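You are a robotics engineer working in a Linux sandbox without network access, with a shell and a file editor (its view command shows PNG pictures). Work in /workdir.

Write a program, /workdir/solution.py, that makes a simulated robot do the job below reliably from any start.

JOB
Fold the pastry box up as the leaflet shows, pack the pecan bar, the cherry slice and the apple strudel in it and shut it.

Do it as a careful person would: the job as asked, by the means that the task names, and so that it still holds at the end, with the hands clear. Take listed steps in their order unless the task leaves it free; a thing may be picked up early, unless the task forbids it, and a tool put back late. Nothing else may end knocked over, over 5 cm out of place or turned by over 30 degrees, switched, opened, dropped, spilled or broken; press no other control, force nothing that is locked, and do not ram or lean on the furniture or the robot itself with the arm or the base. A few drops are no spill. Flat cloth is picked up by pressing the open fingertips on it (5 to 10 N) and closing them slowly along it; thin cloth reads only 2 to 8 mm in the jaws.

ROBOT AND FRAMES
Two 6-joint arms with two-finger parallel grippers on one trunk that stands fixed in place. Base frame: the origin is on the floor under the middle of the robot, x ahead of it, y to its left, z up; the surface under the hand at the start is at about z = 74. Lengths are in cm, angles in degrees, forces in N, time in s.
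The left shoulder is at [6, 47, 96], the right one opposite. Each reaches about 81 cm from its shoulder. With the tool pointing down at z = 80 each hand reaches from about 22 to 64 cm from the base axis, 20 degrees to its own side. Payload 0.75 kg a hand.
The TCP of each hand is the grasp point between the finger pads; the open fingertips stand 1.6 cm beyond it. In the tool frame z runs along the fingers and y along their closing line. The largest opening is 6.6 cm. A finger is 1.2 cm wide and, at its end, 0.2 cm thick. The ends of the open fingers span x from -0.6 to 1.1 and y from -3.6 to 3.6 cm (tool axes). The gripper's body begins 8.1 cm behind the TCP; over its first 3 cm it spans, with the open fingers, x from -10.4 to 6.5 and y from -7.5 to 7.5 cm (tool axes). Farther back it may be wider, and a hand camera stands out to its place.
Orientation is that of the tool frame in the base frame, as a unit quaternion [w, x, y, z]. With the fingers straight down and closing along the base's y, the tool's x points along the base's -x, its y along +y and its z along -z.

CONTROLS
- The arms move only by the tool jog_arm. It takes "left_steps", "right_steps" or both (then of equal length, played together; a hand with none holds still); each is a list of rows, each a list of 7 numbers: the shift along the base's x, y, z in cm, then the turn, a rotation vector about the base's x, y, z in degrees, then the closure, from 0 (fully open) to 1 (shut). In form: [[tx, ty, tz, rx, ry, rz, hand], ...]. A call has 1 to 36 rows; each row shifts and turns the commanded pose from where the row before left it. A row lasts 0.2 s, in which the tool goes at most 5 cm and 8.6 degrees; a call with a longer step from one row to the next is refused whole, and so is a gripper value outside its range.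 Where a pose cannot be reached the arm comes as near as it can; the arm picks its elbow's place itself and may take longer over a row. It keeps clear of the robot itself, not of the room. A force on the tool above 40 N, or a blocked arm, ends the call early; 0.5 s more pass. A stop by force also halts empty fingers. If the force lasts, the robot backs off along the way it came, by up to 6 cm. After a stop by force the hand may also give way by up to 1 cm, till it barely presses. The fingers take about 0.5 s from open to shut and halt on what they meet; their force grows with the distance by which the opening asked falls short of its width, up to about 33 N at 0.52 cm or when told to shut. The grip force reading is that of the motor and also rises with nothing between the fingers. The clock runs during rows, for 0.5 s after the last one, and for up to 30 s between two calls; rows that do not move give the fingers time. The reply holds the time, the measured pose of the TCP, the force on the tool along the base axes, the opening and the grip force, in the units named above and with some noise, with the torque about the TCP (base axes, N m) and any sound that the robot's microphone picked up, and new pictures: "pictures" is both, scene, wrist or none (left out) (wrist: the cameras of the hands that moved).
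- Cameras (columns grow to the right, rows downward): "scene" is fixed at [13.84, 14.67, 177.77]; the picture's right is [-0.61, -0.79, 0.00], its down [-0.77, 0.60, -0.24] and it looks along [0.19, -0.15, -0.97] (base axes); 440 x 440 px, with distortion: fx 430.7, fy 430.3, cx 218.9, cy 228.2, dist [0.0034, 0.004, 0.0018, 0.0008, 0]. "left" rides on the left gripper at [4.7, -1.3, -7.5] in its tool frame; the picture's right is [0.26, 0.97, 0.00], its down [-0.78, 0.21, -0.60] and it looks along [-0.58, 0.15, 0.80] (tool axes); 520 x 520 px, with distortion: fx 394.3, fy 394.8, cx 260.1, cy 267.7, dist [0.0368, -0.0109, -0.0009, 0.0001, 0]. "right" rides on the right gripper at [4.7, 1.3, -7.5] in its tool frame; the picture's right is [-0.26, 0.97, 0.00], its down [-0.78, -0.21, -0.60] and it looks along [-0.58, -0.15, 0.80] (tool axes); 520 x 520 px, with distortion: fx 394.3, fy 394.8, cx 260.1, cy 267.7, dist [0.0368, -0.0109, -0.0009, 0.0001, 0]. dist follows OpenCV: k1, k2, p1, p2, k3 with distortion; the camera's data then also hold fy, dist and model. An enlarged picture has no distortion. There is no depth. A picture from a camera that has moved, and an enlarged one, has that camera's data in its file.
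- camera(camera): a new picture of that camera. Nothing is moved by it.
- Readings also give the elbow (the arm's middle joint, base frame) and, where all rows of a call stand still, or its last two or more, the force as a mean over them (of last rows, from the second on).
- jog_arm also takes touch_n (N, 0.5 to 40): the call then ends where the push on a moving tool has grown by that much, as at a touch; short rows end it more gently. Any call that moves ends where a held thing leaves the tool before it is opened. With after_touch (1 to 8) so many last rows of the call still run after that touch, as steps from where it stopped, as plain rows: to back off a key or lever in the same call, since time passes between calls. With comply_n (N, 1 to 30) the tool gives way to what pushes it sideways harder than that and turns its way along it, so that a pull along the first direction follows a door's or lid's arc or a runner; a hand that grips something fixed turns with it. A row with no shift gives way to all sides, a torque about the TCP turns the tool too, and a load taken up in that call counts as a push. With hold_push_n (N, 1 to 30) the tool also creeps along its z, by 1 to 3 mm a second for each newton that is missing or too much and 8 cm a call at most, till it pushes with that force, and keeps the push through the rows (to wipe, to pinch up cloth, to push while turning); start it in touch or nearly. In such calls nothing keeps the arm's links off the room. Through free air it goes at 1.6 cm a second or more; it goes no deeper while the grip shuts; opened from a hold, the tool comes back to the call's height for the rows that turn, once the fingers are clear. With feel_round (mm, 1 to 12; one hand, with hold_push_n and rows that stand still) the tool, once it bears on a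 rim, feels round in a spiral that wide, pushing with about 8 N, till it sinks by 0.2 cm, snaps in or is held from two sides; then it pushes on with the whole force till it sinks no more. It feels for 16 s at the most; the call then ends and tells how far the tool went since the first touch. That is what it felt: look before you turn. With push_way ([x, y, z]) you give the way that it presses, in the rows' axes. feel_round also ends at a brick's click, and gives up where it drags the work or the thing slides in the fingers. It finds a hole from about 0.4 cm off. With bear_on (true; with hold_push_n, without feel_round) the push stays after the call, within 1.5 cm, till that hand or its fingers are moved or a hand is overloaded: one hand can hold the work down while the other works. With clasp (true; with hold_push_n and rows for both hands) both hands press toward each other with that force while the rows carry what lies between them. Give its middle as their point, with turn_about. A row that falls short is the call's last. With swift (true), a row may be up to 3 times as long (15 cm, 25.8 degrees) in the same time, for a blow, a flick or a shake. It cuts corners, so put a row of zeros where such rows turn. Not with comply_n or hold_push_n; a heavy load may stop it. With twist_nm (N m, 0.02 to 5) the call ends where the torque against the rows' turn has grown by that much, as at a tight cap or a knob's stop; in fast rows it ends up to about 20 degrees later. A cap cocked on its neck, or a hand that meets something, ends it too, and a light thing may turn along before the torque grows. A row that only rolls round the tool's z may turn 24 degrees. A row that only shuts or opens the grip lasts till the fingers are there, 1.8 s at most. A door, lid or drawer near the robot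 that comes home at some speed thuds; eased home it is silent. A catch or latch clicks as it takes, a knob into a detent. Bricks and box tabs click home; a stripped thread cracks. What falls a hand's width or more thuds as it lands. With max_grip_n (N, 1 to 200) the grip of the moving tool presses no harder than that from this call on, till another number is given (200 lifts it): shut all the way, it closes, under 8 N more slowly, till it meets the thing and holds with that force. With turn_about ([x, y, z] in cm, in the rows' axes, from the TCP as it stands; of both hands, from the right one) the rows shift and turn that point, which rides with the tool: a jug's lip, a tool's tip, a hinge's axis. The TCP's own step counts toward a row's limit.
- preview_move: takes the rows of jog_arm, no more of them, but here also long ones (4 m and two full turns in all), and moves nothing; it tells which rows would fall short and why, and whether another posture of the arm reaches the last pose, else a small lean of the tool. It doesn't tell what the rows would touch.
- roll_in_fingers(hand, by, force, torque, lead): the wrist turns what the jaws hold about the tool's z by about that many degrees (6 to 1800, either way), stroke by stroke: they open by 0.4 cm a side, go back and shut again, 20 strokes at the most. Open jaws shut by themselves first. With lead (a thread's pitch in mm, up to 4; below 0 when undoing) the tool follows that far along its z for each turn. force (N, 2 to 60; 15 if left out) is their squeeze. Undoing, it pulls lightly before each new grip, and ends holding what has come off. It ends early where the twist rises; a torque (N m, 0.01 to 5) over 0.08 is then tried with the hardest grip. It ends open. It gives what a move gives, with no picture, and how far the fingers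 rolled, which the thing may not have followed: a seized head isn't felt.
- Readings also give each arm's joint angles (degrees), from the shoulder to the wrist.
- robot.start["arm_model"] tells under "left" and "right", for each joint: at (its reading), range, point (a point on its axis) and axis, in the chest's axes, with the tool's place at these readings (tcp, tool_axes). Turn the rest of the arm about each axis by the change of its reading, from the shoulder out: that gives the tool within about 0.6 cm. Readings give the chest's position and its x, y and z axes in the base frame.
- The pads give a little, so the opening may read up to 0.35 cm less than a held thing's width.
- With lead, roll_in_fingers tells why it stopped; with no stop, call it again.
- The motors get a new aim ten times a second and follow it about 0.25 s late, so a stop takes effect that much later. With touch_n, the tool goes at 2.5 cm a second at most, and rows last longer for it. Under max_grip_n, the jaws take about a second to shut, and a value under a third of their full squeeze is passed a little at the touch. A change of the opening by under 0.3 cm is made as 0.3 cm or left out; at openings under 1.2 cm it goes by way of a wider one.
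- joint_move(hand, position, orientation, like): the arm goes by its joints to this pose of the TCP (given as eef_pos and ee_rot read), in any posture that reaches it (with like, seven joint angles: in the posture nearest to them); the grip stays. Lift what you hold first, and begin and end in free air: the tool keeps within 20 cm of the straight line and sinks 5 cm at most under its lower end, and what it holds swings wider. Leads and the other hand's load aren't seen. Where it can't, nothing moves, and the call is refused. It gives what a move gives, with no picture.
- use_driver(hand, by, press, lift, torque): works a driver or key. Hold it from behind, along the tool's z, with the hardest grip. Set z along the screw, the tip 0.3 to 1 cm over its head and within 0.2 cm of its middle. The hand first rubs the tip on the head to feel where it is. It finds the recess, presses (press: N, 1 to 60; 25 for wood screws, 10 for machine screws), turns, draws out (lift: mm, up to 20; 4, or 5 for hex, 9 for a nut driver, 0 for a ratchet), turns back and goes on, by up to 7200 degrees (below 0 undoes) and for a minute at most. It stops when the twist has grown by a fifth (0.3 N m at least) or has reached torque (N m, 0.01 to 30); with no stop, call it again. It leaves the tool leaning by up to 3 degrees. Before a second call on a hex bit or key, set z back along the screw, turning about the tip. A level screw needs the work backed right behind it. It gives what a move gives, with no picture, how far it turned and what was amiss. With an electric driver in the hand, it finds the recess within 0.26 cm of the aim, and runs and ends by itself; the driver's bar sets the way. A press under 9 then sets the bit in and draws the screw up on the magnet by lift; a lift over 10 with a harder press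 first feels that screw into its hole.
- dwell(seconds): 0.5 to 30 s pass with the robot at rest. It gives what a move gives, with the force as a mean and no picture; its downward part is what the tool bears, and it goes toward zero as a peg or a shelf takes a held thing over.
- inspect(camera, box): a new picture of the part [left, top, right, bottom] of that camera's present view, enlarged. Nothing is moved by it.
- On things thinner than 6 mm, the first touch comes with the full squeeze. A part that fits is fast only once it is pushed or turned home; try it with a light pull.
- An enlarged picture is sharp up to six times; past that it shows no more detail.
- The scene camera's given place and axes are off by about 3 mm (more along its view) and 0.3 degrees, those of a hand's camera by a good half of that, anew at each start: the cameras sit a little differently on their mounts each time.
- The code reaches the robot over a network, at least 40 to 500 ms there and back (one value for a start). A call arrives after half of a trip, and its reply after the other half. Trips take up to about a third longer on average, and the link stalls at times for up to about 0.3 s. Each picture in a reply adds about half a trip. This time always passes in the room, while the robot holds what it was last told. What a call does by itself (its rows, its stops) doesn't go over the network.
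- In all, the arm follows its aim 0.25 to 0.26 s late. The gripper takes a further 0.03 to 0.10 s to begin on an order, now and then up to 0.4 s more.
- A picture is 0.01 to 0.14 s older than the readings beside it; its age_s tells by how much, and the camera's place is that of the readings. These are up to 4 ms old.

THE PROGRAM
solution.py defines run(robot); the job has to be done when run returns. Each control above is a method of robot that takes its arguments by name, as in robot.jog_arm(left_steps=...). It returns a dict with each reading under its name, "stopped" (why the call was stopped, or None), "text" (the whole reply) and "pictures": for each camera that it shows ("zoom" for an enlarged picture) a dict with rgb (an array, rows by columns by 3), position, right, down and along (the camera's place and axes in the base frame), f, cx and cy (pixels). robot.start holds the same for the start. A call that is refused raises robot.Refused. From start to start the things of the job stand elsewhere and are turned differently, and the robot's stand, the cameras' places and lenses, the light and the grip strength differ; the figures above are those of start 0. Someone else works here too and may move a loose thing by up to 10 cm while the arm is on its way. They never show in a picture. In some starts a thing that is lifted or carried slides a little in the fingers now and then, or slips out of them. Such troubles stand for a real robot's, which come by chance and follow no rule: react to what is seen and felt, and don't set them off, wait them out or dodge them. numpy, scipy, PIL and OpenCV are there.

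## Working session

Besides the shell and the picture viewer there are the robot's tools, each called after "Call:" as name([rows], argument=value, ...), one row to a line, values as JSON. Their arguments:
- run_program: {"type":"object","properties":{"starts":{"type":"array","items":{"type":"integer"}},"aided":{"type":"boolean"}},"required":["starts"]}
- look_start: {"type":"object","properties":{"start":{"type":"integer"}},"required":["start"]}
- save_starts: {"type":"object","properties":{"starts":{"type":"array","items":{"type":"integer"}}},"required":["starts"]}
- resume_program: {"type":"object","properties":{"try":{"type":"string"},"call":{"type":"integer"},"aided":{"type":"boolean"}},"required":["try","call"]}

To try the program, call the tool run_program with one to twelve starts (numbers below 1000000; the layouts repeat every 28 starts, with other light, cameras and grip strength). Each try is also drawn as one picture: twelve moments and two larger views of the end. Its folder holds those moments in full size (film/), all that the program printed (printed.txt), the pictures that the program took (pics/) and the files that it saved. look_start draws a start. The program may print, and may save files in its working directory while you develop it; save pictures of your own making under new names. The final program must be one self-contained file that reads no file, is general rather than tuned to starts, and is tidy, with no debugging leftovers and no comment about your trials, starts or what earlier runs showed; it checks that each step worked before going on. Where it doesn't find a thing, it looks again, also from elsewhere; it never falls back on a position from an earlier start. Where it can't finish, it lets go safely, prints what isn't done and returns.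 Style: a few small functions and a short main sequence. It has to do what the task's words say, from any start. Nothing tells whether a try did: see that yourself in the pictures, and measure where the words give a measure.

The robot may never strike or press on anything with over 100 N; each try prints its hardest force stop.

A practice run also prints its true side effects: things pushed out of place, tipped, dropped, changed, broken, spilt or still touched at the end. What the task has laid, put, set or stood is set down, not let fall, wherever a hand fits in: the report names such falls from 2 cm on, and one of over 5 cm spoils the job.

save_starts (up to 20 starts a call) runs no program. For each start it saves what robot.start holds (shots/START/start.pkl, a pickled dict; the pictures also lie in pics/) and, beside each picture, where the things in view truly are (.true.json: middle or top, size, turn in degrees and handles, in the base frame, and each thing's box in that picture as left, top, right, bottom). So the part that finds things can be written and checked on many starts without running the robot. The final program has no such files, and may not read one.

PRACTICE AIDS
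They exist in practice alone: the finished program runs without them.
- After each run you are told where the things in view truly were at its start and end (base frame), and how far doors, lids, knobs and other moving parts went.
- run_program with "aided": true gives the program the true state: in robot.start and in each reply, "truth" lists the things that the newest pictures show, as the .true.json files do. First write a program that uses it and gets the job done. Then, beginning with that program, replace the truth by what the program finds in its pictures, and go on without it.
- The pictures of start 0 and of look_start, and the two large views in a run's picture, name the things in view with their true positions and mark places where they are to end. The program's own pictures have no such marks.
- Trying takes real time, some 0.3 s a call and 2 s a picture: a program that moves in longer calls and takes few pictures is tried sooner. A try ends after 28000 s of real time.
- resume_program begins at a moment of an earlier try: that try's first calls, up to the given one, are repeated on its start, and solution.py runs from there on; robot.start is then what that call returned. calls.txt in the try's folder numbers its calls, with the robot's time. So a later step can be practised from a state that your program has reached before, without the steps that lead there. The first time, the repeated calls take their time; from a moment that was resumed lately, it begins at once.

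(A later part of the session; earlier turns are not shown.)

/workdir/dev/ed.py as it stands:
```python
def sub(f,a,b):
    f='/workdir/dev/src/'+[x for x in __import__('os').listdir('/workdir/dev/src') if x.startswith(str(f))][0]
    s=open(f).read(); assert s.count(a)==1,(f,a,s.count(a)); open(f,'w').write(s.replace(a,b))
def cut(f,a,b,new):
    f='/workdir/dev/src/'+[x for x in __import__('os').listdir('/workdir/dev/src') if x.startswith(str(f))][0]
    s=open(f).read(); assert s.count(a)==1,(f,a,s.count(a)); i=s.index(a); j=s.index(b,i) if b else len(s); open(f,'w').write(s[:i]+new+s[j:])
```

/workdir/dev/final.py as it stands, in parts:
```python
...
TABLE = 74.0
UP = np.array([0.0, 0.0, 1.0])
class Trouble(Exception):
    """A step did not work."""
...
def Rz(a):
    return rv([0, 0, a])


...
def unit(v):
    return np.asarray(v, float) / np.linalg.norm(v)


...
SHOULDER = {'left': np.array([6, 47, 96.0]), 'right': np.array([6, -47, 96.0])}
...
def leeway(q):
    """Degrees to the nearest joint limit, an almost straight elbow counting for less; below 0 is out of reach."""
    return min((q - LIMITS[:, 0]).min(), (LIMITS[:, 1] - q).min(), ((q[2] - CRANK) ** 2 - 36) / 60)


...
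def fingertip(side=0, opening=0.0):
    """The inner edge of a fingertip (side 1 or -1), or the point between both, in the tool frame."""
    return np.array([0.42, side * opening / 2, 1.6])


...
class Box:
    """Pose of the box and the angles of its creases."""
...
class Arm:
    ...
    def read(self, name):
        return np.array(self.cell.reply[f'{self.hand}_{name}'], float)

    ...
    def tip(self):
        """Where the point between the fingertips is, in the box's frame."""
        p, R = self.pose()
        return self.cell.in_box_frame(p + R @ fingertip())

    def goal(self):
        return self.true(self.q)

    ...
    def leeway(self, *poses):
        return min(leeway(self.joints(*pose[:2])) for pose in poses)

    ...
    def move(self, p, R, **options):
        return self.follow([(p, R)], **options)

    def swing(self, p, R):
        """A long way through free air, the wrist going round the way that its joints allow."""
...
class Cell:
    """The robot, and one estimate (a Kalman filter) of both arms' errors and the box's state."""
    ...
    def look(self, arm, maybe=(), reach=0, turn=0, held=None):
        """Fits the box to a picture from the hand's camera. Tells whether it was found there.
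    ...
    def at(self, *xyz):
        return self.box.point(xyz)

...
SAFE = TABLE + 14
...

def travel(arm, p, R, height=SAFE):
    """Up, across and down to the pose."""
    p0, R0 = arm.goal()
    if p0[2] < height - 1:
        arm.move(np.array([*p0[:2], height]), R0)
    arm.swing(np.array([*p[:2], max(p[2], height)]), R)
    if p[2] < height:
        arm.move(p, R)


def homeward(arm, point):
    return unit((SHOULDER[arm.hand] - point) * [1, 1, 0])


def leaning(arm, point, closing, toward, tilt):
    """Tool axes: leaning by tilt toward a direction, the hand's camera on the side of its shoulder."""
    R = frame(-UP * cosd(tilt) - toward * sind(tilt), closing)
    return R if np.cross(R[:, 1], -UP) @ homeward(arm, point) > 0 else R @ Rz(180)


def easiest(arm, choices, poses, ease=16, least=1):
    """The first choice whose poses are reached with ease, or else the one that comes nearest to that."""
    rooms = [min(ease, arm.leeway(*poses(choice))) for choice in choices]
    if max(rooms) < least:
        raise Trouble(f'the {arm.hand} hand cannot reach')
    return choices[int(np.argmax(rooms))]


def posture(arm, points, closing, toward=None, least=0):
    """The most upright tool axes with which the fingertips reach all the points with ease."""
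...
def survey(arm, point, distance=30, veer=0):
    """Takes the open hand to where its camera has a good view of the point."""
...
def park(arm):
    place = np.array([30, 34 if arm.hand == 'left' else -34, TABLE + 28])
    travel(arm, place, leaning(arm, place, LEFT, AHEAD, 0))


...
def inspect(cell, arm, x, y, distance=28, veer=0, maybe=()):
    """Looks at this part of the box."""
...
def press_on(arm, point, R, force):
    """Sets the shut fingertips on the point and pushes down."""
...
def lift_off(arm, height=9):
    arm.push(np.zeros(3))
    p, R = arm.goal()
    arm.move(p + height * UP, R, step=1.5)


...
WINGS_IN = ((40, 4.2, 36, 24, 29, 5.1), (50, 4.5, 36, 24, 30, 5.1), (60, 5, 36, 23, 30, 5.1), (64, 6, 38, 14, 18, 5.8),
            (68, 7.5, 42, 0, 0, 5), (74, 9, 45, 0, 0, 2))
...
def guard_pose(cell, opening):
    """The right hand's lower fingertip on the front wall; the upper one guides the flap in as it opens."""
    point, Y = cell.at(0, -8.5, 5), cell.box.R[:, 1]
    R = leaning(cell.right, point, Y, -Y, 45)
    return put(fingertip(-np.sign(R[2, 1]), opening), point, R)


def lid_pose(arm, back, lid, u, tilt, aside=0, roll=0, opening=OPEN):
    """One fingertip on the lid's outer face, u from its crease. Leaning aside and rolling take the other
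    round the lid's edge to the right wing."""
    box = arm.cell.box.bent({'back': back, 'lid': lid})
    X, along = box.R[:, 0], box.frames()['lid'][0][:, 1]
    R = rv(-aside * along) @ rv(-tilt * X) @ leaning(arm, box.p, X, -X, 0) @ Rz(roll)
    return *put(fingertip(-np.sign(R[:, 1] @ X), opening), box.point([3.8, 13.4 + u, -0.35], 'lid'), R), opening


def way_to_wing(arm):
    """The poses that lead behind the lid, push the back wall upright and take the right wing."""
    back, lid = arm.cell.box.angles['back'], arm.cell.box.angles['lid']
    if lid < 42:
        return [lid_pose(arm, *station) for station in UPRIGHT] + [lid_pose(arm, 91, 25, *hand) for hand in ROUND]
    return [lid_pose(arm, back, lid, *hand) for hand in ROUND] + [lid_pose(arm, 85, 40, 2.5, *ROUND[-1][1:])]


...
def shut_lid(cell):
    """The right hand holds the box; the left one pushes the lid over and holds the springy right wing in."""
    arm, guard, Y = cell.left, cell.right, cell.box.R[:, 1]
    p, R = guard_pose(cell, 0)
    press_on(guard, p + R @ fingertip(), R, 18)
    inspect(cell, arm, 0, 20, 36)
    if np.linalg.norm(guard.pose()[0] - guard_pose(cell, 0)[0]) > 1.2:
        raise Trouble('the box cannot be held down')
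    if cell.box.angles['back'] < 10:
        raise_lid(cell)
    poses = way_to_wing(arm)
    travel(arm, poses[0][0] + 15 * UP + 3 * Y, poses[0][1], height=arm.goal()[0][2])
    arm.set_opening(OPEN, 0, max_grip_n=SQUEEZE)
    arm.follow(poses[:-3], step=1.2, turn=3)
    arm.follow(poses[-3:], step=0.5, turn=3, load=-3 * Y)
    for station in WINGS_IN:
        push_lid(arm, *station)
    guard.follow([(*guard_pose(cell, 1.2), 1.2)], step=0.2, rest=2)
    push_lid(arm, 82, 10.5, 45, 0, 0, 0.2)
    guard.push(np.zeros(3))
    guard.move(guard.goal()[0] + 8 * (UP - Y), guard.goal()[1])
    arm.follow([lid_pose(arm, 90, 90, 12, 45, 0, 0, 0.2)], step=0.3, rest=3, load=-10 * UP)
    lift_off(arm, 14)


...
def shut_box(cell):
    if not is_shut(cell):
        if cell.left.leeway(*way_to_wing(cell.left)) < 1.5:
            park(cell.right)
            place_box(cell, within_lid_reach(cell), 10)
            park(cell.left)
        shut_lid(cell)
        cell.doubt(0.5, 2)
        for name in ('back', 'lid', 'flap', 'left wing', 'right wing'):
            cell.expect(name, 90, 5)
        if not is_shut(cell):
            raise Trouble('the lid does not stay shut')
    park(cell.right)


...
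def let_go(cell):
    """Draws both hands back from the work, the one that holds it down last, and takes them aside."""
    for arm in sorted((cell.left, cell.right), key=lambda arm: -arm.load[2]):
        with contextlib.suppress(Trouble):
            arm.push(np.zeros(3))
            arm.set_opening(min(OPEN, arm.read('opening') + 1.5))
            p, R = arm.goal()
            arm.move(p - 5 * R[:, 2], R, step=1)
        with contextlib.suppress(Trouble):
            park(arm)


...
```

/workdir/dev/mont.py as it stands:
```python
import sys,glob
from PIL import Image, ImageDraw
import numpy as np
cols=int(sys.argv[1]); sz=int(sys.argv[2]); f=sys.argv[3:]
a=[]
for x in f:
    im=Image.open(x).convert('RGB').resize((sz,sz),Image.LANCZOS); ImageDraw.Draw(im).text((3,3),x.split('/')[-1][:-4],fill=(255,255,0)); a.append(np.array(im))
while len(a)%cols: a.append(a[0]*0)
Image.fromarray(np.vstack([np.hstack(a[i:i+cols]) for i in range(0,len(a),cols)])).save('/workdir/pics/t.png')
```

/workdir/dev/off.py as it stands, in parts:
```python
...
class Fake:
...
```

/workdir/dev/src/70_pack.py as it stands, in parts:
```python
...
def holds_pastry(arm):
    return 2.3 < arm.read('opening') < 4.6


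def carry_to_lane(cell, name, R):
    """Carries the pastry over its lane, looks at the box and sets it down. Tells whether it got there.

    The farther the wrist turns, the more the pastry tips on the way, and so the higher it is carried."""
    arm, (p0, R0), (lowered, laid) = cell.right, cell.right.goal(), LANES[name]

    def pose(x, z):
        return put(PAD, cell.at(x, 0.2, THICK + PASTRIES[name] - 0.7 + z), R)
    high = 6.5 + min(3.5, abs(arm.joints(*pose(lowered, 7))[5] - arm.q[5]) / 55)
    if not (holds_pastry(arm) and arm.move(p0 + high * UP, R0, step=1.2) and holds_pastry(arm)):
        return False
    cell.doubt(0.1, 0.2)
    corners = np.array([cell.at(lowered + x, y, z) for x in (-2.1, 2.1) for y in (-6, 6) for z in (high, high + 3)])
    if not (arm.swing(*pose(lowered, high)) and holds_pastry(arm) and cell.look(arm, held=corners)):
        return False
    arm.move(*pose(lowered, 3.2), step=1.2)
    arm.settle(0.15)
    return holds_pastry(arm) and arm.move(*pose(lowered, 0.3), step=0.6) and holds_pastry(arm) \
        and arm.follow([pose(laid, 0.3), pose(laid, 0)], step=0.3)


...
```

```bash
cd /workdir/dev; cp -r src src_097; cat > /tmp/p1.py <<'P'
import sys; sys.path.insert(0,'/workdir/dev')
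from ed import *
sub(40,'''def travel(arm, p, R, height=SAFE):
    """Up, across and down to the pose."""
    p0, R0 = arm.goal()
    if p0[2] < height - 1:
        arm.move(np.array([*p0[:2], height]), R0)
    arm.swing(np.array([*p[:2], max(p[2], height)]), R)
    if p[2] < height:
        arm.move(p, R)


def homeward(arm, point):
    return unit((SHOULDER[arm.hand] - point) * [1, 1, 0])
''','''def homeward(arm, point):
    return unit((SHOULDER[arm.hand] - point) * [1, 1, 0])


def drawn_in(arm, p, R):
    """The pose, drawn toward the shoulder if it lies just beyond the stretched arm."""
    poses = [(p + pull * homeward(arm, p), R) for pull in np.arange(0, 4, 0.2)]
    return next((pose for pose in poses if arm.leeway(pose) > -0.5), (p, R))


def travel(arm, p, R, height=SAFE):
    """Up, across and down to the pose."""
    p0, R0 = arm.goal()
    if p0[2] < height - 1:
        arm.move(*drawn_in(arm, np.array([*p0[:2], height]), R0))
    arm.swing(*drawn_in(arm, np.array([*p[:2], max(p[2], height)]), R))
    if p[2] < height:
        arm.move(p, R)
''')
sub(40,'''    arm.move(p + height * UP, R, step=1.5)
''','''    arm.move(*drawn_in(arm, p + height * UP, R), step=1.5)
''')
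sub(78,'''            arm.move(p - 5 * R[:, 2], R, step=1)''','''            arm.move(*drawn_in(arm, p - 5 * R[:, 2], R), step=1)''')
sub(78,'''        if cell.left.leeway(*way_to_wing(cell.left)) < 1.5:''','''        if cell.left.leeway(*way_to_wing(cell.left), *[lid_pose(cell.left, 91, *station) for station in WINGS_IN]) < 5:''')
sub(75,'''cell.at(0, -8.5, 5), cell''','''cell.at(0, -8.3, 5), cell''')
sub(75,'''def lid_pose(arm,''','''def hold_front(cell):
    """The right hand holds the box down by its front wall; the left one then looks at the lid."""
    for _ in range(3):
        p, R = guard_pose(cell, 0)
        press_on(cell.right, p + R @ fingertip(), R, 18)
        inspect(cell, cell.left, 0, 20, 36)
        x, y, z = cell.right.tip()
        if abs(x) < 1.5 and -8.85 < y < -7.6 and 4.4 < z < 5.8:
            return
        lift_off(cell.right)
    raise Trouble('the box cannot be held down')


def lid_pose(arm,''')
sub(75,'''    p, R = guard_pose(cell, 0)
    press_on(guard, p + R @ fingertip(), R, 18)
    inspect(cell, arm, 0, 20, 36)
    if np.linalg.norm(guard.pose()[0] - guard_pose(cell, 0)[0]) > 1.2:
        raise Trouble('the box cannot be held down')
    if cell''','''    hold_front(cell)
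    if cell''')
P
python3 /tmp/p1.py; cat off.py | head -30; cat > e17.py <<'P'
exec(open('/workdir/dev/off.py').read())
f=Fake(0); c=Cell(f)
for y in (4,6,8,10.5):
  for dx in (0,1,2,3):
    c.box=Box([41.2+dx,y,TABLE],Rz(8-2*y),{'back':0,'lid':0})
    a=c.left
    print(y,dx,round(a.leeway(*way_to_wing(a)),1),[round(a.leeway(lid_pose(a,91,*s)),1) for s in WINGS_IN], round(a.leeway(lid_pose(a,91,82,10.5,45,0,0,.2),lid_pose(a,90,90,12,45,0,0,.2)),1))
P
python3 e17.py
```

```text
import os,glob,json,sys; os.chdir('/tmp')
for f in sorted(glob.glob('/workdir/dev/src/*.py')):
    exec(compile(open(f).read(),f,'exec'))
from PIL import Image
def out(im,name='t'): Image.fromarray(im).save(f'/workdir/pics/{name}.png')
def sheet(ims,cols,sz=None,name='t'):
    ims=[cv2.resize(i,(sz,sz),interpolation=cv2.INTER_AREA) if sz else i for i in ims]
    while len(ims)%cols: ims.append(ims[0]*0)
    out(np.vstack([np.hstack(ims[i:i+cols]) for i in range(0,len(ims),cols)]),name)
class Fake:
    def __init__(s,n):
        s.start=pickle.load(open(f'/workdir/shots/{n}/start.pkl','rb')); s.th={}
        for f in glob.glob(f'/workdir/shots/{n}/pics/*.true.json'):
            for t in json.load(open(f))['things']: s.th[t['name']]=tTraceback (most recent call last):
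  File "/workdir/dev/e17.py", line 7, in <module>
    print(y,dx,round(a.leeway(*way_to_wing(a)),1),[round(a.leeway(lid_pose(a,91,*s)),1) for s in WINGS_IN], round(a.leeway(lid_pose(a,91,82,10.5,45,0,0,.2),lid_pose(a,90,90,12,45,0,0,.2)),1))
                               ~~~~~~~~~~~^^^
  File "/workdir/dev/src/75_lid.py", line 71, in way_to_wing
    return [lid_pose(arm, *station) for station in UPRIGHT] + [lid_pose(arm, 91, 25, *hand) for hand in ROUND]
            ~~~~~~~~^^^^^^^^^^^^^^^
  File "/workdir/dev/src/75_lid.py", line 62, in lid_pose
    X, along = box.R[:, 0], box.frames()['lid'][0][:, 1]
                            ~~~~~~~~~~^^
  File "/workdir/dev/src/20_vis.py", line 101, in frames
    turn, pivot = rv(np.array([*axis, 0]) * self.angles[name]), np.array([*point, THICK / 2])
                                            ~~~~~~~~~~~^^^^^^
KeyError: 'base'
```

```bash
cd /workdir; awk '/==== crease_lid/,/TROUBLE 1168/' runs/097_start35/log.txt | grep -vE '^[0-9]+[lr] ' | cut -c1-170 | head -50; ls runs/097_start35/fit_10[0-9][0-9].jpg | head -20
```

```text
==== crease_lid call 974 t=1621.0 front=89.4 top=86.7 inner=92.4 flap=93.1 left=89.1 LFE=89.6 LBE=93.3 LW=89.8 right=89.0 RFE=89.6 RBE=92.8 RW=68.1 @40.7,3.5,-1
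976   look82 q=0.59 212 [212, 212, 210, 212] step [ 0.2 -0.  -0.1 -0.2  0.3  0. ] err [0.2 0.3 0.2] top=88±1(87) inner=91±1(92)
   spot pecan bar 0.91 [ 56. -25.] 56 err [0.3 0. ] -1 z75.6 tilt0
   spot pecan bar 0.91 [ 55.75 -25.  ] 56 err [0. 0.] -1 z75.6 tilt0
   spot pecan bar 0.85 [ 55.75 -25.  ] 58 err [0. 0.] 1 z75.6 tilt0
990   look83 q=0.39 14 [14, 14, 14, 14] step [ 0.1 -0.  -0.1  0.1  0.1  0. ] err [0.2 0.3 0.2] top=88±1(87) inner=91±1(92)
   spot pecan bar 0.88 [44.93  3.93] 2 err [0.1 0.5] 3 z75.5 tilt0
   spot cherry slice 0.86 [ 59.75 -18.75] 56 err [0.  0.1] -1 z75.5 tilt0
   spot cherry slice 0.8 [ 59.5 -18.5] 58 err [-0.2  0.3] 1 z75.5 tilt0
   spot cherry slice 0.85 [ 58.41 -20.8 ] 56 err [-0.1  0.1] 0 z75.5 tilt0
1020   look84 q=0.58 208 [208, 208, 208, 208] step [ 0.1 -0.   0.2  0.   0.   0. ] err [0.2 0.3 0.3] top=88±1(87) inner=91±1(92)
   spot cherry slice 0.84 [ 58.41 -20.8 ] 56 err [-0.1  0.1] 0 z75.5 tilt0
1029   look85 q=0.65 110 [110, 110, 110, 110] step [ 0.1 -0.1  0.2  0.   0.   0.1] err [0.2 0.3 0.4] top=88±1(87) inner=91±1(92)
   spot cherry slice 0.84 [41.46  4.47] 178 err [0.3 0.4] -1 z75.4 tilt0
   spot apple strudel 0.75 [ 64.  -12.5] 62 err [0.3 0.1] 7 z75.8 tilt0
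   spot apple strudel 0.81 [ 64.   -12.25] 56 err [0.3 0.3] 1 z75.8 tilt0
   spot apple strudel 0.73 [ 63.75 -12.25] 56 err [0.  0.3] 1 z75.8 tilt0
   look FAILED 0.21 [2, 2, 3, 3]
   spot apple strudel 0.83 [ 64.27 -12.03] 70 err [0.4 0.3] 2 z75.8 tilt0
1071   look87 q=0.56 202 [202, 202, 202, 202] step [ 0.  -0.1  0.2  0.2 -0.1  0. ] err [0.1 0.3 0.6] top=88±1(87) inner=91±1(92)
   spot apple strudel 0.77 [ 64.02 -12.03] 70 err [0.1 0.3] 2 z75.8 tilt0
   look FAILED 0.28 [5, 5, 5, 5]
   spot apple strudel 0.84 [ 64.3  -11.93] 82 err [0.3 0.1] 1 z75.8 tilt0
1093   look89 q=0.57 204 [204, 202, 203, 203] step [ 0.1 -0.   0.1  0.   0.   0. ] err [0.2 0.3 0.6] top=88±1(87) inner=91±1(92)
   spot apple strudel 0.8 [ 63.8  -11.68] 82 err [-0.2  0.3] 1 z75.8 tilt0
   look FAILED 0.25 [3, 3, 4, 3]
   spot apple strudel 0.84 [ 64.41 -11.88] 82 err [0.4 0.2] 1 z75.8 tilt0
1115   look91 q=0.56 202 [202, 202, 201, 201] step [ 0.1 -0.   0.   0.  -0.   0. ] err [0.2 0.3 0.7] top=88±1(87) inner=91±1(92)
   spot apple strudel 0.82 [ 64.16 -11.88] 82 err [0.2 0.2] 1 z75.8 tilt0
   spot apple strudel 0.8 [64.17 -9.55] 70 err [0.3 0. ] 5 z75.8 tilt0
1133   look92 q=0.59 216 [216, 216, 216, 216] step [ 0. -0. -0. -0.  0.  0.] err [0.1 0.3 0.7] top=88±1(87) inner=91±1(92)
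   spot apple strudel 0.79 [64.67 -9.55] 68 err [0.8 0. ] 3 z75.8 tilt0
   spot apple strudel 0.8 [64.07 -9.21] 78 err [0.3 0.3] 4 z75.8 tilt0
1151   look93 q=0.58 211 [210, 210, 211, 210] step [ 0. -0. -0. -0.  0.  0.] err [0.1 0.3 0.7] top=88±1(87) inner=91±1(92)
   spot apple strudel 0.78 [64.32 -9.21] 76 err [0.5 0.3] 2 z75.8 tilt0
   look FAILED 0.19 [2, 2, 2, 3]
==== TROUBLE 1168 the apple strudel does not come to lie in the box Traceback (most recent call last):|  File "solution.py", line 1641, in attempt|    return step(cell)| 
runs/097_start35/fit_1001.jpg
runs/097_start35/fit_1003.jpg
runs/097_start35/fit_1005.jpg
runs/097_start35/fit_1018.jpg
runs/097_start35/fit_1020.jpg
runs/097_start35/fit_1022.jpg
runs/097_start35/fit_1029.jpg
runs/097_start35/fit_1042.jpg
runs/097_start35/fit_1044.jpg
runs/097_start35/fit_1046.jpg
runs/097_start35/fit_1049.jpg
runs/097_start35/fit_1058.jpg
runs/097_start35/fit_1069.jpg
runs/097_start35/fit_1071.jpg
runs/097_start35/fit_1074.jpg
runs/097_start35/fit_1080.jpg
runs/097_start35/fit_1091.jpg
runs/097_start35/fit_1093.jpg
runs/097_start35/fit_1096.jpg
```

```bash
cd /workdir/dev; sed -i "s/,{'back':0,'lid':0})/)/" e17.py; python3 e17.py; R=../runs/097_start35; python3 mont.py 3 420 $R/fit_0990.jpg $R/fit_1029.jpg $R/fit_1058.jpg; grep -hE -B1 -A0 'look[0-9]+ q=0\.[0-9]+ [0-9]{1,2} ' ../runs/09[5-7]_*/log.txt | grep look | cut -c1-110 | sort -t= -k2 | head -40
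```

```text
4 0 19.3 [np.float64(15.7), np.float64(13.7), np.float64(13.3), np.float64(19.7), np.float64(28.6), np.float64(28.6)] 23.9
4 1 17.2 [np.float64(13.3), np.float64(11.2), np.float64(10.8), np.float64(17.8), np.float64(27.2), np.float64(27.3)] 22.6
4 2 14.9 [np.float64(10.5), np.float64(8.2), np.float64(7.9), np.float64(15.7), np.float64(25.7), np.float64(25.9)] 21.2
4 3 12.4 [np.float64(7.3), np.float64(4.5), np.float64(4.2), np.float64(13.4), np.float64(24.2), np.float64(24.5)] 19.8
6 0 17.8 [np.float64(14.4), np.float64(12.4), np.float64(12.2), np.float64(19.0), np.float64(28.4), np.float64(28.7)] 24.5
6 1 15.5 [np.float64(11.8), np.float64(9.7), np.float64(9.5), np.float64(17.0), np.float64(26.9), np.float64(27.3)] 23.2
6 2 13.1 [np.float64(8.8), np.float64(6.4), np.float64(6.2), np.float64(14.8), np.float64(25.4), np.float64(25.9)] 21.8
6 3 10.2 [np.float64(5.0), np.float64(1.9), np.float64(1.9), np.float64(12.4), np.float64(23.8), np.float64(24.4)] 20.4
8 0 15.5 [np.float64(13.0), np.float64(11.1), np.float64(11.0), np.float64(18.2), np.float64(28.0), np.float64(28.6)] 25.0
8 1 13.8 [np.float64(10.2), np.float64(8.1), np.float64(8.1), np.float64(16.1), np.float64(26.5), np.float64(27.2)] 23.6
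8 2 11.0 [np.float64(6.8), np.float64(4.3), np.float64(4.4), np.float64(13.8), np.float64(25.0), np.float64(25.7)] 22.2
8 3 7.7 [np.float64(2.1), np.float64(-2.0), np.float64(-1.2), np.float64(11.2), np.float64(23.3), np.float64(24.2)] 20.8
10.5 0 7.5 [np.float64(11.2), np.float64(9.4), np.float64(9.5), np.float64(17.2), np.float64(27.4), np.float64(28.3)] 25.4
10.5 1 5.3 [np.float64(8.1), np.float64(5.9), np.float64(6.2), np.float64(15.0), np.float64(25.9), np.float64(26.8)] 24.0
10.5 2 2.8 [np.float64(3.9), np.float64(1.1), np.float64(1.8), np.float64(12.5), np.float64(24.2), np.float64(25.3)] 22.6
10.5 3 -0.2 [np.float64(-5.4), np.float64(-6.6), np.float64(-7.0), np.float64(9.7), np.float64(22.5), np.float64(23.7)] 21.2
990   look83 q=0.39 14 [14, 14, 14, 14] step [ 0.1 -0.  -0.1  0.1  0.1  0. ] err [0.2 0.3 0.2] top=88±1(87) in
828   look61 q=0.39 24 [23, 24, 24, 24] step [-0.  -0.2  0.1  0.1 -0.1 -0. ] err [0.1 0.3 0. ] top=90±1(86) in
765   look57 q=0.40 21 [19, 21, 18, 18] step [0.1 0.  0.1 0.1 0.1 0. ] err [0.1 0.3 0.4] top=89±1(85) inner=89
801   look60 q=0.44 28 [27, 28, 28, 28] step [-0.  -0.1  0.1  0.1 -0.1 -0. ] err [-0.1 -0.2 -0.8] top=89±1(86)
761   look54 q=0.47 24 [23, 24, 24, 23] step [-0.  -0.1  0.   0.  -0.1 -0. ] err [-0.2  0.1  0.1] top=89±1(86)
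720   look53 q=0.47 31 [31, 30, 30, 30] step [-0.1 -0.2  0.   0.1 -0.1 -0. ] err [-0.1  0.   0.4] top=89±1(86)
826   look58 q=0.49 73 [69, 73, 73, 72] step [ 0.  -0.1  0.3  0.2 -0.  -0. ] err [-0.7  0.3 -0.5] top=89±1(86)
 88   look10 q=0.49 81 [81, 80, 81, 81] step [ 0.   0.1  0.2 -0.   0.   0. ] err [-0.3 -0.1 -0.1] left=-15±2(2
109   look12 q=0.49 81 [81, 81, 81, 81] step [-0.   0.   0.2 -0.   0.   0. ] err [-0.3 -0.1 -0.3] left=-14±2(2
 69   look8 q=0.49 82 [82, 80, 81, 81] step [ 0.   0.1  0.3 -0.1  0.1  0. ] err [-0.3 -0.1 -0.2] left=-14±2(28
771   look56 q=0.50 28 [27, 27, 28, 26] step [0.1 0.  0.1 0.  0.1 0. ] err [-0.3  0.5 -0. ] top=89±1(85) inner
150   look16 q=0.50 83 [83, 81, 81, 81] step [-0.   0.   0.2  0.   0.   0. ] err [-0.3 -0.1 -0.3] left=-15±2(2
130   look14 q=0.50 83 [83, 83, 81, 83] step [-0.   0.   0.1 -0.   0.   0. ] err [-0.2 -0.1 -0.2] left=-15±2(2
253   look26 q=0.50 83 [83, 83, 83, 83] step [-0.   0.   0.1  0.  -0.  -0. ] err [-0.2 -0.1 -0.3] left=-16±2(2
210   look22 q=0.50 83 [83, 83, 83, 83] step [-0.   0.   0.1 -0.1 -0.1  0. ] err [-0.3 -0.1 -0.3] left=-15±2(2
902   look68 q=0.51 69 [69, 69, 68, 69] step [ 0.1 -0.   0.3  0.1 -0.   0. ] err [ 0.1 -0.3 -0.6] top=89±1(86)
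171   look18 q=0.51 84 [84, 84, 83, 82] step [-0.   0.   0.1 -0.   0.   0. ] err [-0.2 -0.1 -0.3] left=-16±2(2
232   look24 q=0.51 84 [84, 84, 83, 84] step [ 0.   0.1  0.1 -0.   0.   0. ] err [-0.3 -0.  -0.3] left=-16±2(2
190   look20 q=0.51 85 [85, 84, 84, 84] step [-0.   0.   0.2 -0.  -0.   0. ] err [-0.3 -0.1 -0.2] left=-15±2(2
780   look59 q=0.52 31 [29, 31, 31, 31] step [ 0.1 -0.   0.   0.1  0.1  0. ] err [-0.4  0.3 -0.4] top=89±1(85)
695   look52 q=0.52 34 [34, 34, 34, 34] step [ 0.2 -0.  -0.1  0.1  0.   0. ] err [ 0.1  0.1 -0.1] top=90±1(86)
949   look70 q=0.52 38 [38, 38, 38, 38] step [ 0.1 -0.1 -0.2  0.1 -0.1  0. ] err [-0.5  0.2 -0.1] top=89±1(86)
798   look59 q=0.52 46 [46, 46, 46, 46] step [ 0.  -0.1 -0.2  0.1 -0.   0. ] err [-0.4  0.2  0.1] top=89±1(87)
972   look71 q=0.53 31 [31, 31, 31, 31] step [ 0.1  0.1 -0.1 -0.1 -0.  -0. ] err [ 0.2  0.3 -0.2] top=90±1(85)
733   look55 q=0.54 30 [21, 29, 30, 30] step [ 0.2  0.  -0.   0.1  0.2  0. ] err [-0.5  0.2 -0.2] top=90±1(87)
781   look57 q=0.54 41 [23, 41, 41, 41] step [-0.1 -0.1  0.5  0.2 -0.1 -0.1] err [-0.4  0.1  0.1] top=89±1(87)
781   look56 q=0.54 44 [43, 44, 44, 44] step [ 0.2  0.1 -0.1  0.   0.1  0.1] err [-0.3  0.4  0.3] top=89±1(86)
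804   look57 q=0.54 89 [88, 89, 88, 88] step [ 0.1 -0.1  0.1 -0.   0.   0. ] err [-0.3  0.4  0.3] top=89±1(86)
893   look67 q=0.55 21 [21, 21, 21, 21] step [-0.  -0.  -0.1  0.  -0.  -0. ] err [0.2 0.2 0.4] top=89±1(87) in
758   look56 q=0.55 44 [44, 44, 44, 44] step [-0.1 -0.1  0.1 -0.  -0.1 -0.1] err [-0.3 -0.  -0.1] top=89±1(87)
887   look62 q=0.55 98 [95, 89, 85, 72] step [ 0.1  0.1  0.   0.  -0.1 -0. ] err [-0.3  0.2  0.9] top=89±1(85)
975   look73 q=0.56 53 [52, 53, 52, 52] step [-0. -0. -0.  0. -0. -0.] err [ 0.1 -0.4 -0.6] top=89±1(85) inner
889   look62 q=0.56 82 [80, 78, 82, 82] step [ 0.1  0.1  0.2  0.2  0.  -0.1] err [-0.5 -0.1 -0.6] top=89±1(87)
206   look18 q=0.56 98 [98, 98, 98, 98] step [-0.1  0.   0.  -0.  -0.1 -0. ] err [ 0.2 -0.2  0.6] right=73±1(7
788   look59 q=0.57 32 [29, 32, 32, 32] step [ 0.2 -0.3 -0.2  0.3 -0.   0. ] err [-0.1  0.3 -0.6] top=90±1(86)
853   look66 q=0.57 33 [32, 33, 33, 33] step [ 0.1 -0.1 -0.1  0.1  0.   0. ] err [ 0.3 -0.2 -0.9] top=89±1(86)
738   look56 q=0.57 36 [36, 36, 36, 36] step [ 0.  -0.1 -0.   0.  -0.   0. ] err [-0.   0.3  0.1] top=89±1(86)
785   look58 q=0.57 48 [48, 48, 48, 48] step [ 0.1  0.  -0.   0.   0.   0. ] err [0.3 0.2 0. ] top=89±1(86) in
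759   look55 q=0.57 48 [48, 48, 48, 48] step [ 0.1 -0.1 -0.3  0.1 -0.1  0. ] err [-0.3  0.1  0.5] top=89±1(87)
1486   look120 q=0.57 63 [63, 63, 63, 62] step [ 0.1 -0.   0.   0.   0.1  0. ] err [0.1 0.3 0.1] inner=91±1(92
```

View /workdir/pics/t.png

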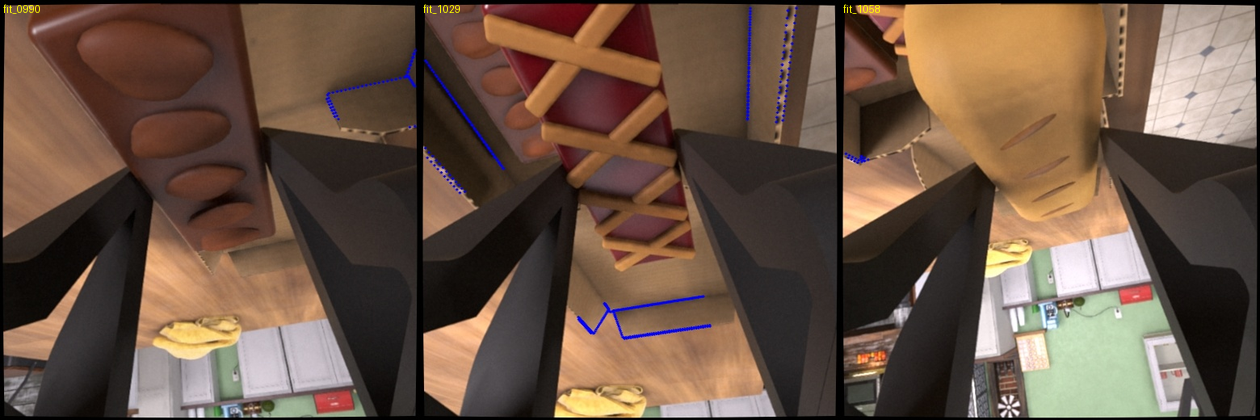

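```bash
cd /workdir/dev; cat > /tmp/p2.py <<'P'
import sys; sys.path.insert(0,'/workdir/dev')
from ed import *
sub(70,'''def carry_to_lane(''','''def box_in_place(cell, held):
    """Looks at the box past what the right hand holds; if that hides too much of it, with the left hand."""
    if cell.look(cell.right, held=held):
        return True
    survey(cell.left, cell.at(0, 18, 2), 38)
    seen = cell.look(cell.left)
    park(cell.left)
    return seen


def carry_to_lane(''')
sub(70,'''holds_pastry(arm) and cell.look(arm, held=corners)):''','''holds_pastry(arm) and box_in_place(cell, corners)):''')
P
python3 /tmp/p2.py; cd ..; awk '/==== crease_lid/,/==== pack_p/' runs/097_start51/log.txt | grep -vE '^[0-9]+[lr] ' | cut -c1-130; awk '/==== fold_all_ears/,/==== lifted/' runs/097_start29/log.txt | cut -c1-190
```

```text
==== crease_lid call 763 t=1305.2 front=89.4 top=85.3 inner=93.7 flap=92.0 left=88.9 LFE=89.6 LBE=93.2 LW=83.8 right=88.9 RFE=89.6
766   look58 q=0.62 224 [224, 224, 224, 224] step [ 0.  -0.   0.1 -0.1  0.2  0. ] err [-0.5  0.2 -0.3] top=89±1(85) inner=90±1(94)
   spot pecan bar 0.85 [ 41.75 -26.75] 52 err [-0.1  0.4] 0 z75.6 tilt0
   spot pecan bar 0.92 [ 41.75 -26.75] 52 err [-0.1  0.4] 0 z75.6 tilt0
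   spot pecan bar 0.85 [ 41.25 -26.25] 52 err [-0.6  0.9] 0 z75.6 tilt0
780   look59 q=0.52 31 [29, 31, 31, 31] step [ 0.1 -0.   0.   0.1  0.1  0. ] err [-0.4  0.3 -0.4] top=89±1(85) inner=90±1(94) flap
   spot pecan bar 0.92 [44.54  3.43] 0 err [-0.4  0.4] -1 z75.5 tilt0
   spot cherry slice 0.88 [ 37.  -32.5] 52 err [-0.4  0.5] 0 z75.5 tilt0
   spot cherry slice 0.8 [ 37.  -32.5] 52 err [-0.4  0.5] 0 z75.5 tilt0
803   look60 q=0.64 109 [109, 109, 109, 109] step [-0.  0.  0. -0. -0. -0.] err [-0.4  0.3 -0.3] top=89±1(85) inner=90±1(94) flap=
   spot cherry slice 0.81 [40.89  3.49] 178 err [-0.5  0.6] -3 z75.4 tilt0
   spot apple strudel 0.9 [ 32.5 -38.5] 50 err [-0.4  0.4] 0 z75.8 tilt0
   spot apple strudel 0.88 [ 32.75 -38.5 ] 50 err [-0.1  0.4] 0 z75.8 tilt0
   spot apple strudel 0.86 [ 32.5  -38.25] 50 err [-0.4  0.6] 0 z75.8 tilt0
829   look61 q=0.60 100 [88, 100, 100, 100] step [ 0.   0.1  0.2  0.2 -0.  -0. ] err [-0.5  0.3 -0.1] top=89±1(85) inner=90±1(94)
   spot apple strudel 0.4 [ 15.64 -17.93] 0 err [-21.3 -20.3] 0 z75.7 tilt0
   spot apple strudel 0.4 [ 14. -53.] 0 err [-22.9 -55.4] 0 z75.7 tilt0
   spot apple strudel 0.7 [36.75  2.5 ] 176 err [-0.1  0.1] -4 z75.7 tilt0
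   spot apple strudel 0.44 [36.5  3. ] 178 err [-0.4  0.6] -2 z75.7 tilt0
   spot apple strudel 0.51 [36.75  2.25] 178 err [-0.1 -0.1] -2 z75.7 tilt0
   spot apple strudel 0.4 [  6. -65.] 0 err [-30.9 -67.4] 0 z75.7 tilt0
   spot apple strudel 0.4 [ 24. -64.] 0 err [-12.9 -66.4] 0 z75.7 tilt0
   spot apple strudel 0.78 [36.65  3.06] 178 err [-0.3  0.7] -2 z75.7 tilt0
   spot apple strudel 0.4 [ 15.65 -17.94] 0 err [-21.3 -20.3] 0 z75.7 tilt0
   spot apple strudel 0.45 [28.64  3.57] 176 err [-8.3  1.2] -4 z75.7 tilt0
   spot apple strudel 0.4 [ 14. -53.] 0 err [-22.9 -55.4] 0 z75.7 tilt0
   spot apple strudel 0.76 [36.75  2.5 ] 176 err [-0.1  0.1] -4 z75.7 tilt0
   spot apple strudel 0.4 [ 15.75 -18.5 ] 0 err [-21.2 -20.9] 0 z75.7 tilt0
   spot apple strudel 0.49 [36.5  2.5] 4 err [-0.4  0.1] 4 z75.7 tilt0
   spot apple strudel 0.4 [  6. -65.] 0 err [-30.9 -67.4] 0 z75.7 tilt0
   spot apple strudel 0.4 [ 24. -64.] 0 err [-12.9 -66.4] 0 z75.7 tilt0
   spot apple strudel 0.76 [36.4   2.81] 178 err [-0.5  0.4] -2 z75.7 tilt0
   spot apple strudel 0.49 [28.4   3.06] 0 err [-8.5  0.7] 0 z75.7 tilt0
==== TROUBLE 876 the apple strudel was not found Traceback (most recent call last):|  File "solution.py", line 1641, in attempt|  
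886   look62 q=0.68 278 [278, 277, 278, 278] step [ 0.  -0.1  0.2  0.2 -0.2  0. ] err [-0.3  0.1  0. ] top=89±1(85) inner=90±1(94)
889   look63 q=0.60 243 [224, 243, 227, 227] step [ 0.2 -0.  -0.1 -0.2  0.2  0. ] err [-0.4  0.2 -0.1] top=89±1(85) inner=90±1(94)
892   look64 q=0.63 227 [227, 226, 226, 226] step [ 0.1 -0.1  0.1  0.1  0.   0. ] err [-0.4  0.3  0. ] top=89±1(85) inner=90±1(94)
   spot pecan bar 0.4 [ 16.   -53.75] 0 err [-30.1 -57. ] -1 z75.5 tilt0
   spot pecan bar 0.4 [ 14. -53.] 0 err [-32.1 -56.3] -1 z75.5 tilt0
   spot pecan bar 0.9 [46.    3.75] 2 err [-0.1  0.5] 1 z75.5 tilt0
   spot pecan bar 0.91 [45.75  3.75] 2 err [-0.4  0.5] 1 z75.5 tilt0
   spot cherry slice -0.1 [ 16.   -53.75] 0 err [-25.4 -56.6] -1 z75.4 tilt0
   spot cherry slice -0.1 [ 14. -53.] 0 err [-27.4 -55.9] -1 z75.4 tilt0
   spot cherry slice 0.81 [41.25  3.25] 2 err [-0.1  0.4] 1 z75.4 tilt0
   spot cherry slice 0.84 [41.   3.5] 0 err [-0.4  0.6] -1 z75.4 tilt0
   spot apple strudel 0.4 [ 16.   -53.75] 0 err [-20.9 -56.2] 0 z75.7 tilt0
   spot apple strudel 0.4 [ 14. -53.] 0 err [-22.9 -55.4] 0 z75.7 tilt0
   spot apple strudel 0.69 [36.75  2.25] 176 err [-0.1 -0.1] -4 z75.7 tilt0
   spot apple strudel 0.67 [36.5   2.75] 178 err [-0.4  0.4] -2 z75.7 tilt0
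==== pack_pastries call 916 t=1543.5 front=89.4 top=85.3 inner=93.8 flap=92.0 left=88.9 LFE=89.6 LBE=93.2 LW=83.8 right=88.9 RFE=8
==== fold_all_ears call 339 t=599.7 inner=13.8 left=70.0 LFE=93.1 LBE=93.6 right=74.7 RFE=93.7 RBE=92.9 @39.3,17.1,-10
340r 2.8,-19.6,9.2 e-0.2,0.1,-0.5 F6,9,-4 w6.59/0   
341r 2.9,-19.6,6.5 e-0.1,0.1,-0.1 F1,1,4 w6.59/0   
342r 3.0,-19.7,6.2 e-0.0,0.0,-0.4 F0,-1,1 w0.29/0   
343r 2.9,-19.6,0.4 e-0.1,0.1,-0.2 F-3,-4,3 w0.29/0   
344r 3.1,-19.7,0.3 e0.1,-0.0,-0.3 F5,8,-6 w0.29/0   
345r 3.1,-19.8,0.5 e0.1,-0.1,-0.1 F6,7,-7 w0.29/0   
346r 3.2,-18.7,0.9 e0.2,-0.0,0.3 F-4,-7,3 w0.29/0   
347r 2.7,-16.9,2.2 e-0.3,0.4,0.3 F-3,-6,1 w0.29/0  inner=13.4 
348r 2.6,-8.6,6.6 e-0.4,0.4,0.6 F-6,-12,2 w4.75/0   
349r 3.0,-18.4,7.7 e0.0,0.1,-0.1 F7,10,-4 w5.94/0   
350r 3.0,-18.4,12.5 e0.0,-0.0,-0.1 F1,1,-6 w5.94/0   
351r 0.8,-19.3,18.0 e0.1,0.0,0.1 F-6,-13,-4 w5.94/0   
352r 0.8,-19.3,18.0 e0.1,0.0,0.1 F-5,-11,-2 w6.59/0   
353   look28 q=0.55 280 [279, 279, 280, 279] step [ 0.1  0.   0.1  0.  -0.1 -0. ] err [ 0.3  0.  -0.1] front=2±2(0) top=-1±5(-0) inner=13±5(13) LFE=95±1(93) right=72±1(75)
354r 3.0,-19.7,9.6 e0.0,0.0,-0.0 F6,8,-4 w6.59/0   
355r 3.1,-19.7,6.8 e0.0,0.1,0.2 F1,1,4 w6.59/0   
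356r 3.1,-19.8,6.6 e0.1,-0.1,-0.0 F-3,-3,3 w0.25/0   
357r 3.0,-19.7,0.7 e-0.0,0.0,0.1 F-3,-5,4 w0.25/0   
358r 3.1,-18.7,0.8 e0.1,0.0,0.2 F-4,-6,3 w0.25/0   
359r 2.8,-17.0,2.2 e-0.2,0.4,0.3 F-4,-6,0 w0.25/0   
360r 2.7,-8.7,6.5 e-0.3,0.3,0.5 F-7,-12,1 w4.81/0   
361r 3.0,-18.4,7.7 e0.0,-0.0,-0.1 F7,10,-4 w6.01/0   
362r 3.0,-18.3,12.5 e0.0,0.1,-0.1 F1,1,-6 w6.01/0   
363r 0.8,-19.3,18.0 e0.2,0.0,0.1 F-7,-14,-2 w6.01/0   
364r 0.8,-19.3,18.0 e0.2,0.0,0.1 F-1,-1,1 w6.59/0   
365   look29 q=0.56 282 [281, 281, 282, 282] step [ 0.1 -0.  -0.   0.  -0.  -0. ] err [ 0.3 -0.  -0.2] front=3±2(0) top=-1±5(-0) inner=11±5(13) right=72±1(75)
366r 3.2,-19.7,9.6 e0.2,0.0,-0.1 F6,9,-4 w6.59/0   
367r 3.1,-19.7,6.8 e0.1,-0.0,0.2 F1,1,4 w6.59/0   
368r 3.1,-19.7,6.7 e0.1,0.0,0.1 F-1,1,3 w0.36/0   
369r 3.1,-19.8,0.7 e0.1,-0.0,0.1 F-4,-5,3 w0.36/0   
370r 3.3,-18.7,0.8 e0.2,0.0,0.2 F-5,-6,4 w0.36/0   
371r 2.8,-17.0,2.1 e-0.2,0.3,0.2 F-4,-6,1 w0.36/0   
372r 2.8,-8.7,6.5 e-0.2,0.3,0.5 F-6,-12,2 w4.77/0   
373r 3.1,-18.4,7.6 e0.1,0.0,-0.2 F7,8,-5 w5.96/0   
374r 3.1,-18.5,12.5 e0.1,-0.1,-0.1 F0,1,-5 w5.96/0   
375r 0.8,-19.4,17.9 e0.2,-0.1,0.1 F-6,-14,-2 w5.96/0   
376r 0.9,-19.4,17.9 e0.2,-0.1,0.0 F-4,-9,-2 w6.55/0   
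377   look30 q=0.56 285 [284, 285, 285, 285] step [ 0.1 -0.   0.  -0.  -0.  -0. ] err [ 0.3 -0.  -0.2] front=2±2(0) top=-1±5(-0) inner=11±5(13) right=72±0(75)
==== TROUBLE 377 the front wall does not come up Traceback (most recent call last):|  File "solution.py", line 1641, in attempt|    return step(cell)|  File "solution.py", line 1558, in fold
378r 0.9,-19.4,17.9 e0.2,-0.1,0.0 F-3,-8,-2 w6.55/0   
379r 0.9,-19.4,17.9 e0.2,-0.0,0.0 F-4,-6,-1 w6.55/0   
380r 0.9,-19.4,23.0 e0.2,-0.1,0.1 F-7,-15,-5 w6.55/0   
381r -0.7,-52.2,26.4 e0.2,-0.1,-0.0 F6,4,2 w6.55/0   
382l 0.1,6.1,0.4 e0.2,-0.1,0.1 F0,2,4 w0.17/0   
383l 0.3,6.2,0.6 e0.4,0.0,0.3 F1,-0,4 w1.62/0   
384l -1.2,8.0,5.0 e0.2,-0.1,0.3 F7,-2,-6 w1.66/0   
385l -1.2,8.1,12.7 e0.2,0.0,0.3 F-0,-0,-6 w1.66/0   
386l -12.9,14.7,26.9 e0.1,-0.2,0.5 F0,0,-5 w1.66/0   
387l -4.9,6.4,27.4 e0.1,-0.1,0.1 F-9,5,-4 w1.66/0   
388l -4.8,6.3,27.4 e0.2,-0.2,0.1 F-0,1,-0 w6.59/0   
389   look31 q=0.54 214 [133, 207, 209, 205] step [ 0.1  0.  -0.1 -0.5  0.  -0. ] err [ 0.3 -0.1 -0.2] front=3±6(0) top=-1±9(-0) inner=11±10(13) right=72±0(75)
390l -12.3,14.6,27.0 e0.2,-0.3,0.6 F7,-2,3 w6.59/0   
391r -4.8,-12.9,21.3 e0.1,-0.1,0.2 F-4,-13,-3 w6.55/0   
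392   look32 q=0.58 236 [163, 163, 162, 154] step [ 0.   0.   0.2  0.1  0.  -0. ] err [ 0.3 -0.1 -0.1] front=2±2(0) top=-1±7(-0) inner=11±8(13) right=72±0(75)
393r -0.4,-51.9,26.4 e0.1,0.1,0.0 F5,4,1 w6.55/0   
394l 0.1,6.0,9.7 e0.1,0.0,0.3 F-6,2,3 w6.59/0   
395l 0.2,6.0,8.7 e0.2,-0.0,0.4 F1,1,4 w6.59/0   
396l -0.0,5.9,8.5 e-0.0,-0.1,0.2 F-2,-0,2 w0.21/0   
397l 0.1,5.9,1.5 e0.1,-0.1,0.2 F3,-1,3 w0.21/0   
398l -0.0,5.9,1.4 e-0.0,-0.1,0.1 F-0,-1,1 w0.21/0   
399l -0.0,6.0,0.4 e-0.0,-0.0,0.1 F-4,2,9 w0.21/0   
400l 0.1,6.0,0.4 e0.0,-0.0,0.1 F-1,0,25 w0.13/0   
401r -2.8,-16.9,18.0 e0.0,-0.0,0.1 F-5,-14,-2 w6.55/0   
402   look33 q=0.59 237 [235, 237, 237, 237] step [ 0.1 -0.1  0.   0.1  0.1 -0. ] err [ 0.3  0.1 -0. ] front=2±2(0) top=-2±7(-0) inner=12±7(13) right=72±0(75)
403r 3.1,-19.7,9.7 e0.1,0.0,0.0 F7,9,-4 w6.55/0   
404r 3.3,-19.7,6.9 e0.2,0.0,0.3 F1,0,3 w6.55/0   
405r 3.2,-19.7,6.8 e0.2,0.0,0.2 F1,-1,3 w0.21/0   
406r 3.1,-19.7,0.8 e0.0,0.0,0.2 F-4,-4,4 w0.21/0   
407r 3.3,-18.7,0.8 e0.2,-0.0,0.2 F-5,-7,3 w0.21/0   
408r 2.8,-17.1,2.1 e-0.2,0.3,0.2 F-3,-7,0 w0.21/0   
409r 2.7,-8.7,6.6 e-0.3,0.3,0.5 F-6,-12,2 w4.77/0   
410r 3.1,-18.4,7.7 e0.1,0.0,-0.1 F7,10,-5 w6.03/0   
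411r 3.1,-18.5,12.5 e0.1,-0.1,-0.1 F1,1,-6 w6.03/0   
412r 0.9,-19.4,18.0 e0.2,-0.1,0.1 F-6,-14,-3 w6.03/0   
413r 0.9,-19.4,18.0 e0.2,-0.1,0.1 F-6,-14,-2 w6.59/0   
414   look34 q=0.56 284 [284, 284, 284, 284] step [ 0.1 -0.   0.1  0.  -0.1 -0. ] err [0.3 0.  0. ] front=3±2(0) top=-2±5(-0) inner=11±5(13) right=72±0(75)
415r 3.3,-19.9,9.7 e0.3,-0.1,0.0 F6,7,-4 w6.59/0   
416r 3.3,-19.8,6.8 e0.3,-0.1,0.2 F1,1,3 w6.59/0   
417r 3.3,-19.8,6.7 e0.3,-0.1,0.0 F2,1,2 w0.32/0   
418r 3.3,-19.8,0.7 e0.3,-0.1,0.1 F-4,-6,3 w0.32/0   
419r 3.3,-19.7,0.7 e0.2,0.1,0.1 F-3,-3,4 w0.32/0   
420r 2.9,-19.7,0.6 e-0.1,0.0,-0.0 F-0,2,2 w0.32/0   
421r 3.0,-18.7,0.6 e-0.0,0.0,-0.0 F-5,-8,4 w0.32/0   
422r 3.3,-18.1,1.4 e0.3,-0.8,-0.5 F-4,-15,3 w0.15/0  inner=18.7 
423r 2.3,-8.7,6.3 e-0.7,0.3,0.3 F-6,-12,2 w4.79/0  inner=15.5 
424r 2.7,-18.4,7.5 e-0.3,0.1,-0.4 F5,10,-4 w5.98/0   
425r 2.7,-18.4,12.3 e-0.3,0.0,-0.3 F1,1,-6 w5.98/0   
426r 0.5,-19.3,17.8 e-0.2,-0.0,-0.0 F-7,-14,-3 w5.98/0   
427r 0.5,-19.4,17.8 e-0.1,-0.0,-0.0 F-5,-10,-1 w6.59/0   
428   look35 q=0.56 291 [243, 290, 291, 291] step [ 0.  -0.   1.   0.6  0.1 -0. ] err [ 0.4 -0.1  0. ] front=3±2(0) top=-1±5(1) inner=14±5(16) right=72±0(75)
429r 2.9,-19.7,9.5 e-0.1,0.0,-0.2 F6,10,-3 w6.59/0   
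430r 2.9,-19.7,6.7 e-0.1,-0.0,0.1 F0,1,4 w6.59/0   
431r 2.9,-19.7,6.5 e-0.1,-0.0,-0.1 F1,-0,2 w0.23/0   
432r 2.9,-19.8,0.5 e-0.1,-0.1,-0.1 F-4,-7,4 w0.23/0   
433r 3.0,-18.7,0.7 e0.0,-0.0,0.1 F-5,-7,4 w0.23/0   
434r 3.2,-17.9,1.7 e0.2,-0.6,-0.2 F-8,-18,5 w0.04/0  top=3.1 inner=22.8 
435r 2.8,-8.7,6.7 e-0.2,0.3,0.7 F-6,-13,3 w4.62/1  front=85.0 top=9.1 inner=32.9 @39.6,17.7,-8 
436r 2.8,-18.4,7.6 e-0.2,0.0,-0.2 F7,10,-3 w6.01/0  front=40.8 inner=18.8 
437r 2.8,-18.4,12.4 e-0.1,0.1,-0.2 F-0,1,-6 w6.01/0   
438r 0.4,-19.4,17.9 e-0.0,-0.0,-0.0 F-6,-12,-1 w6.01/0   
439r 0.4,-19.3,17.9 e-0.1,0.0,-0.0 F-3,-7,-1 w6.59/0   
440   look36 q=0.51 255 [169, 211, 211, 212] step [ 0.1 -0.1  1.4  0.8  0.3  0. ] err [ 0.3 -0.1  0.5] front=38±2(41) top=3±5(1) inner=24±5(19) right=72±0(75)
==== lifted call 440 t=829.4 front=40.8 inner=18.8 left=69.9 LFE=93.0 LBE=93.5 right=74.6 RFE=93.5 RBE=92.8 @39.6,17.7,-8
```

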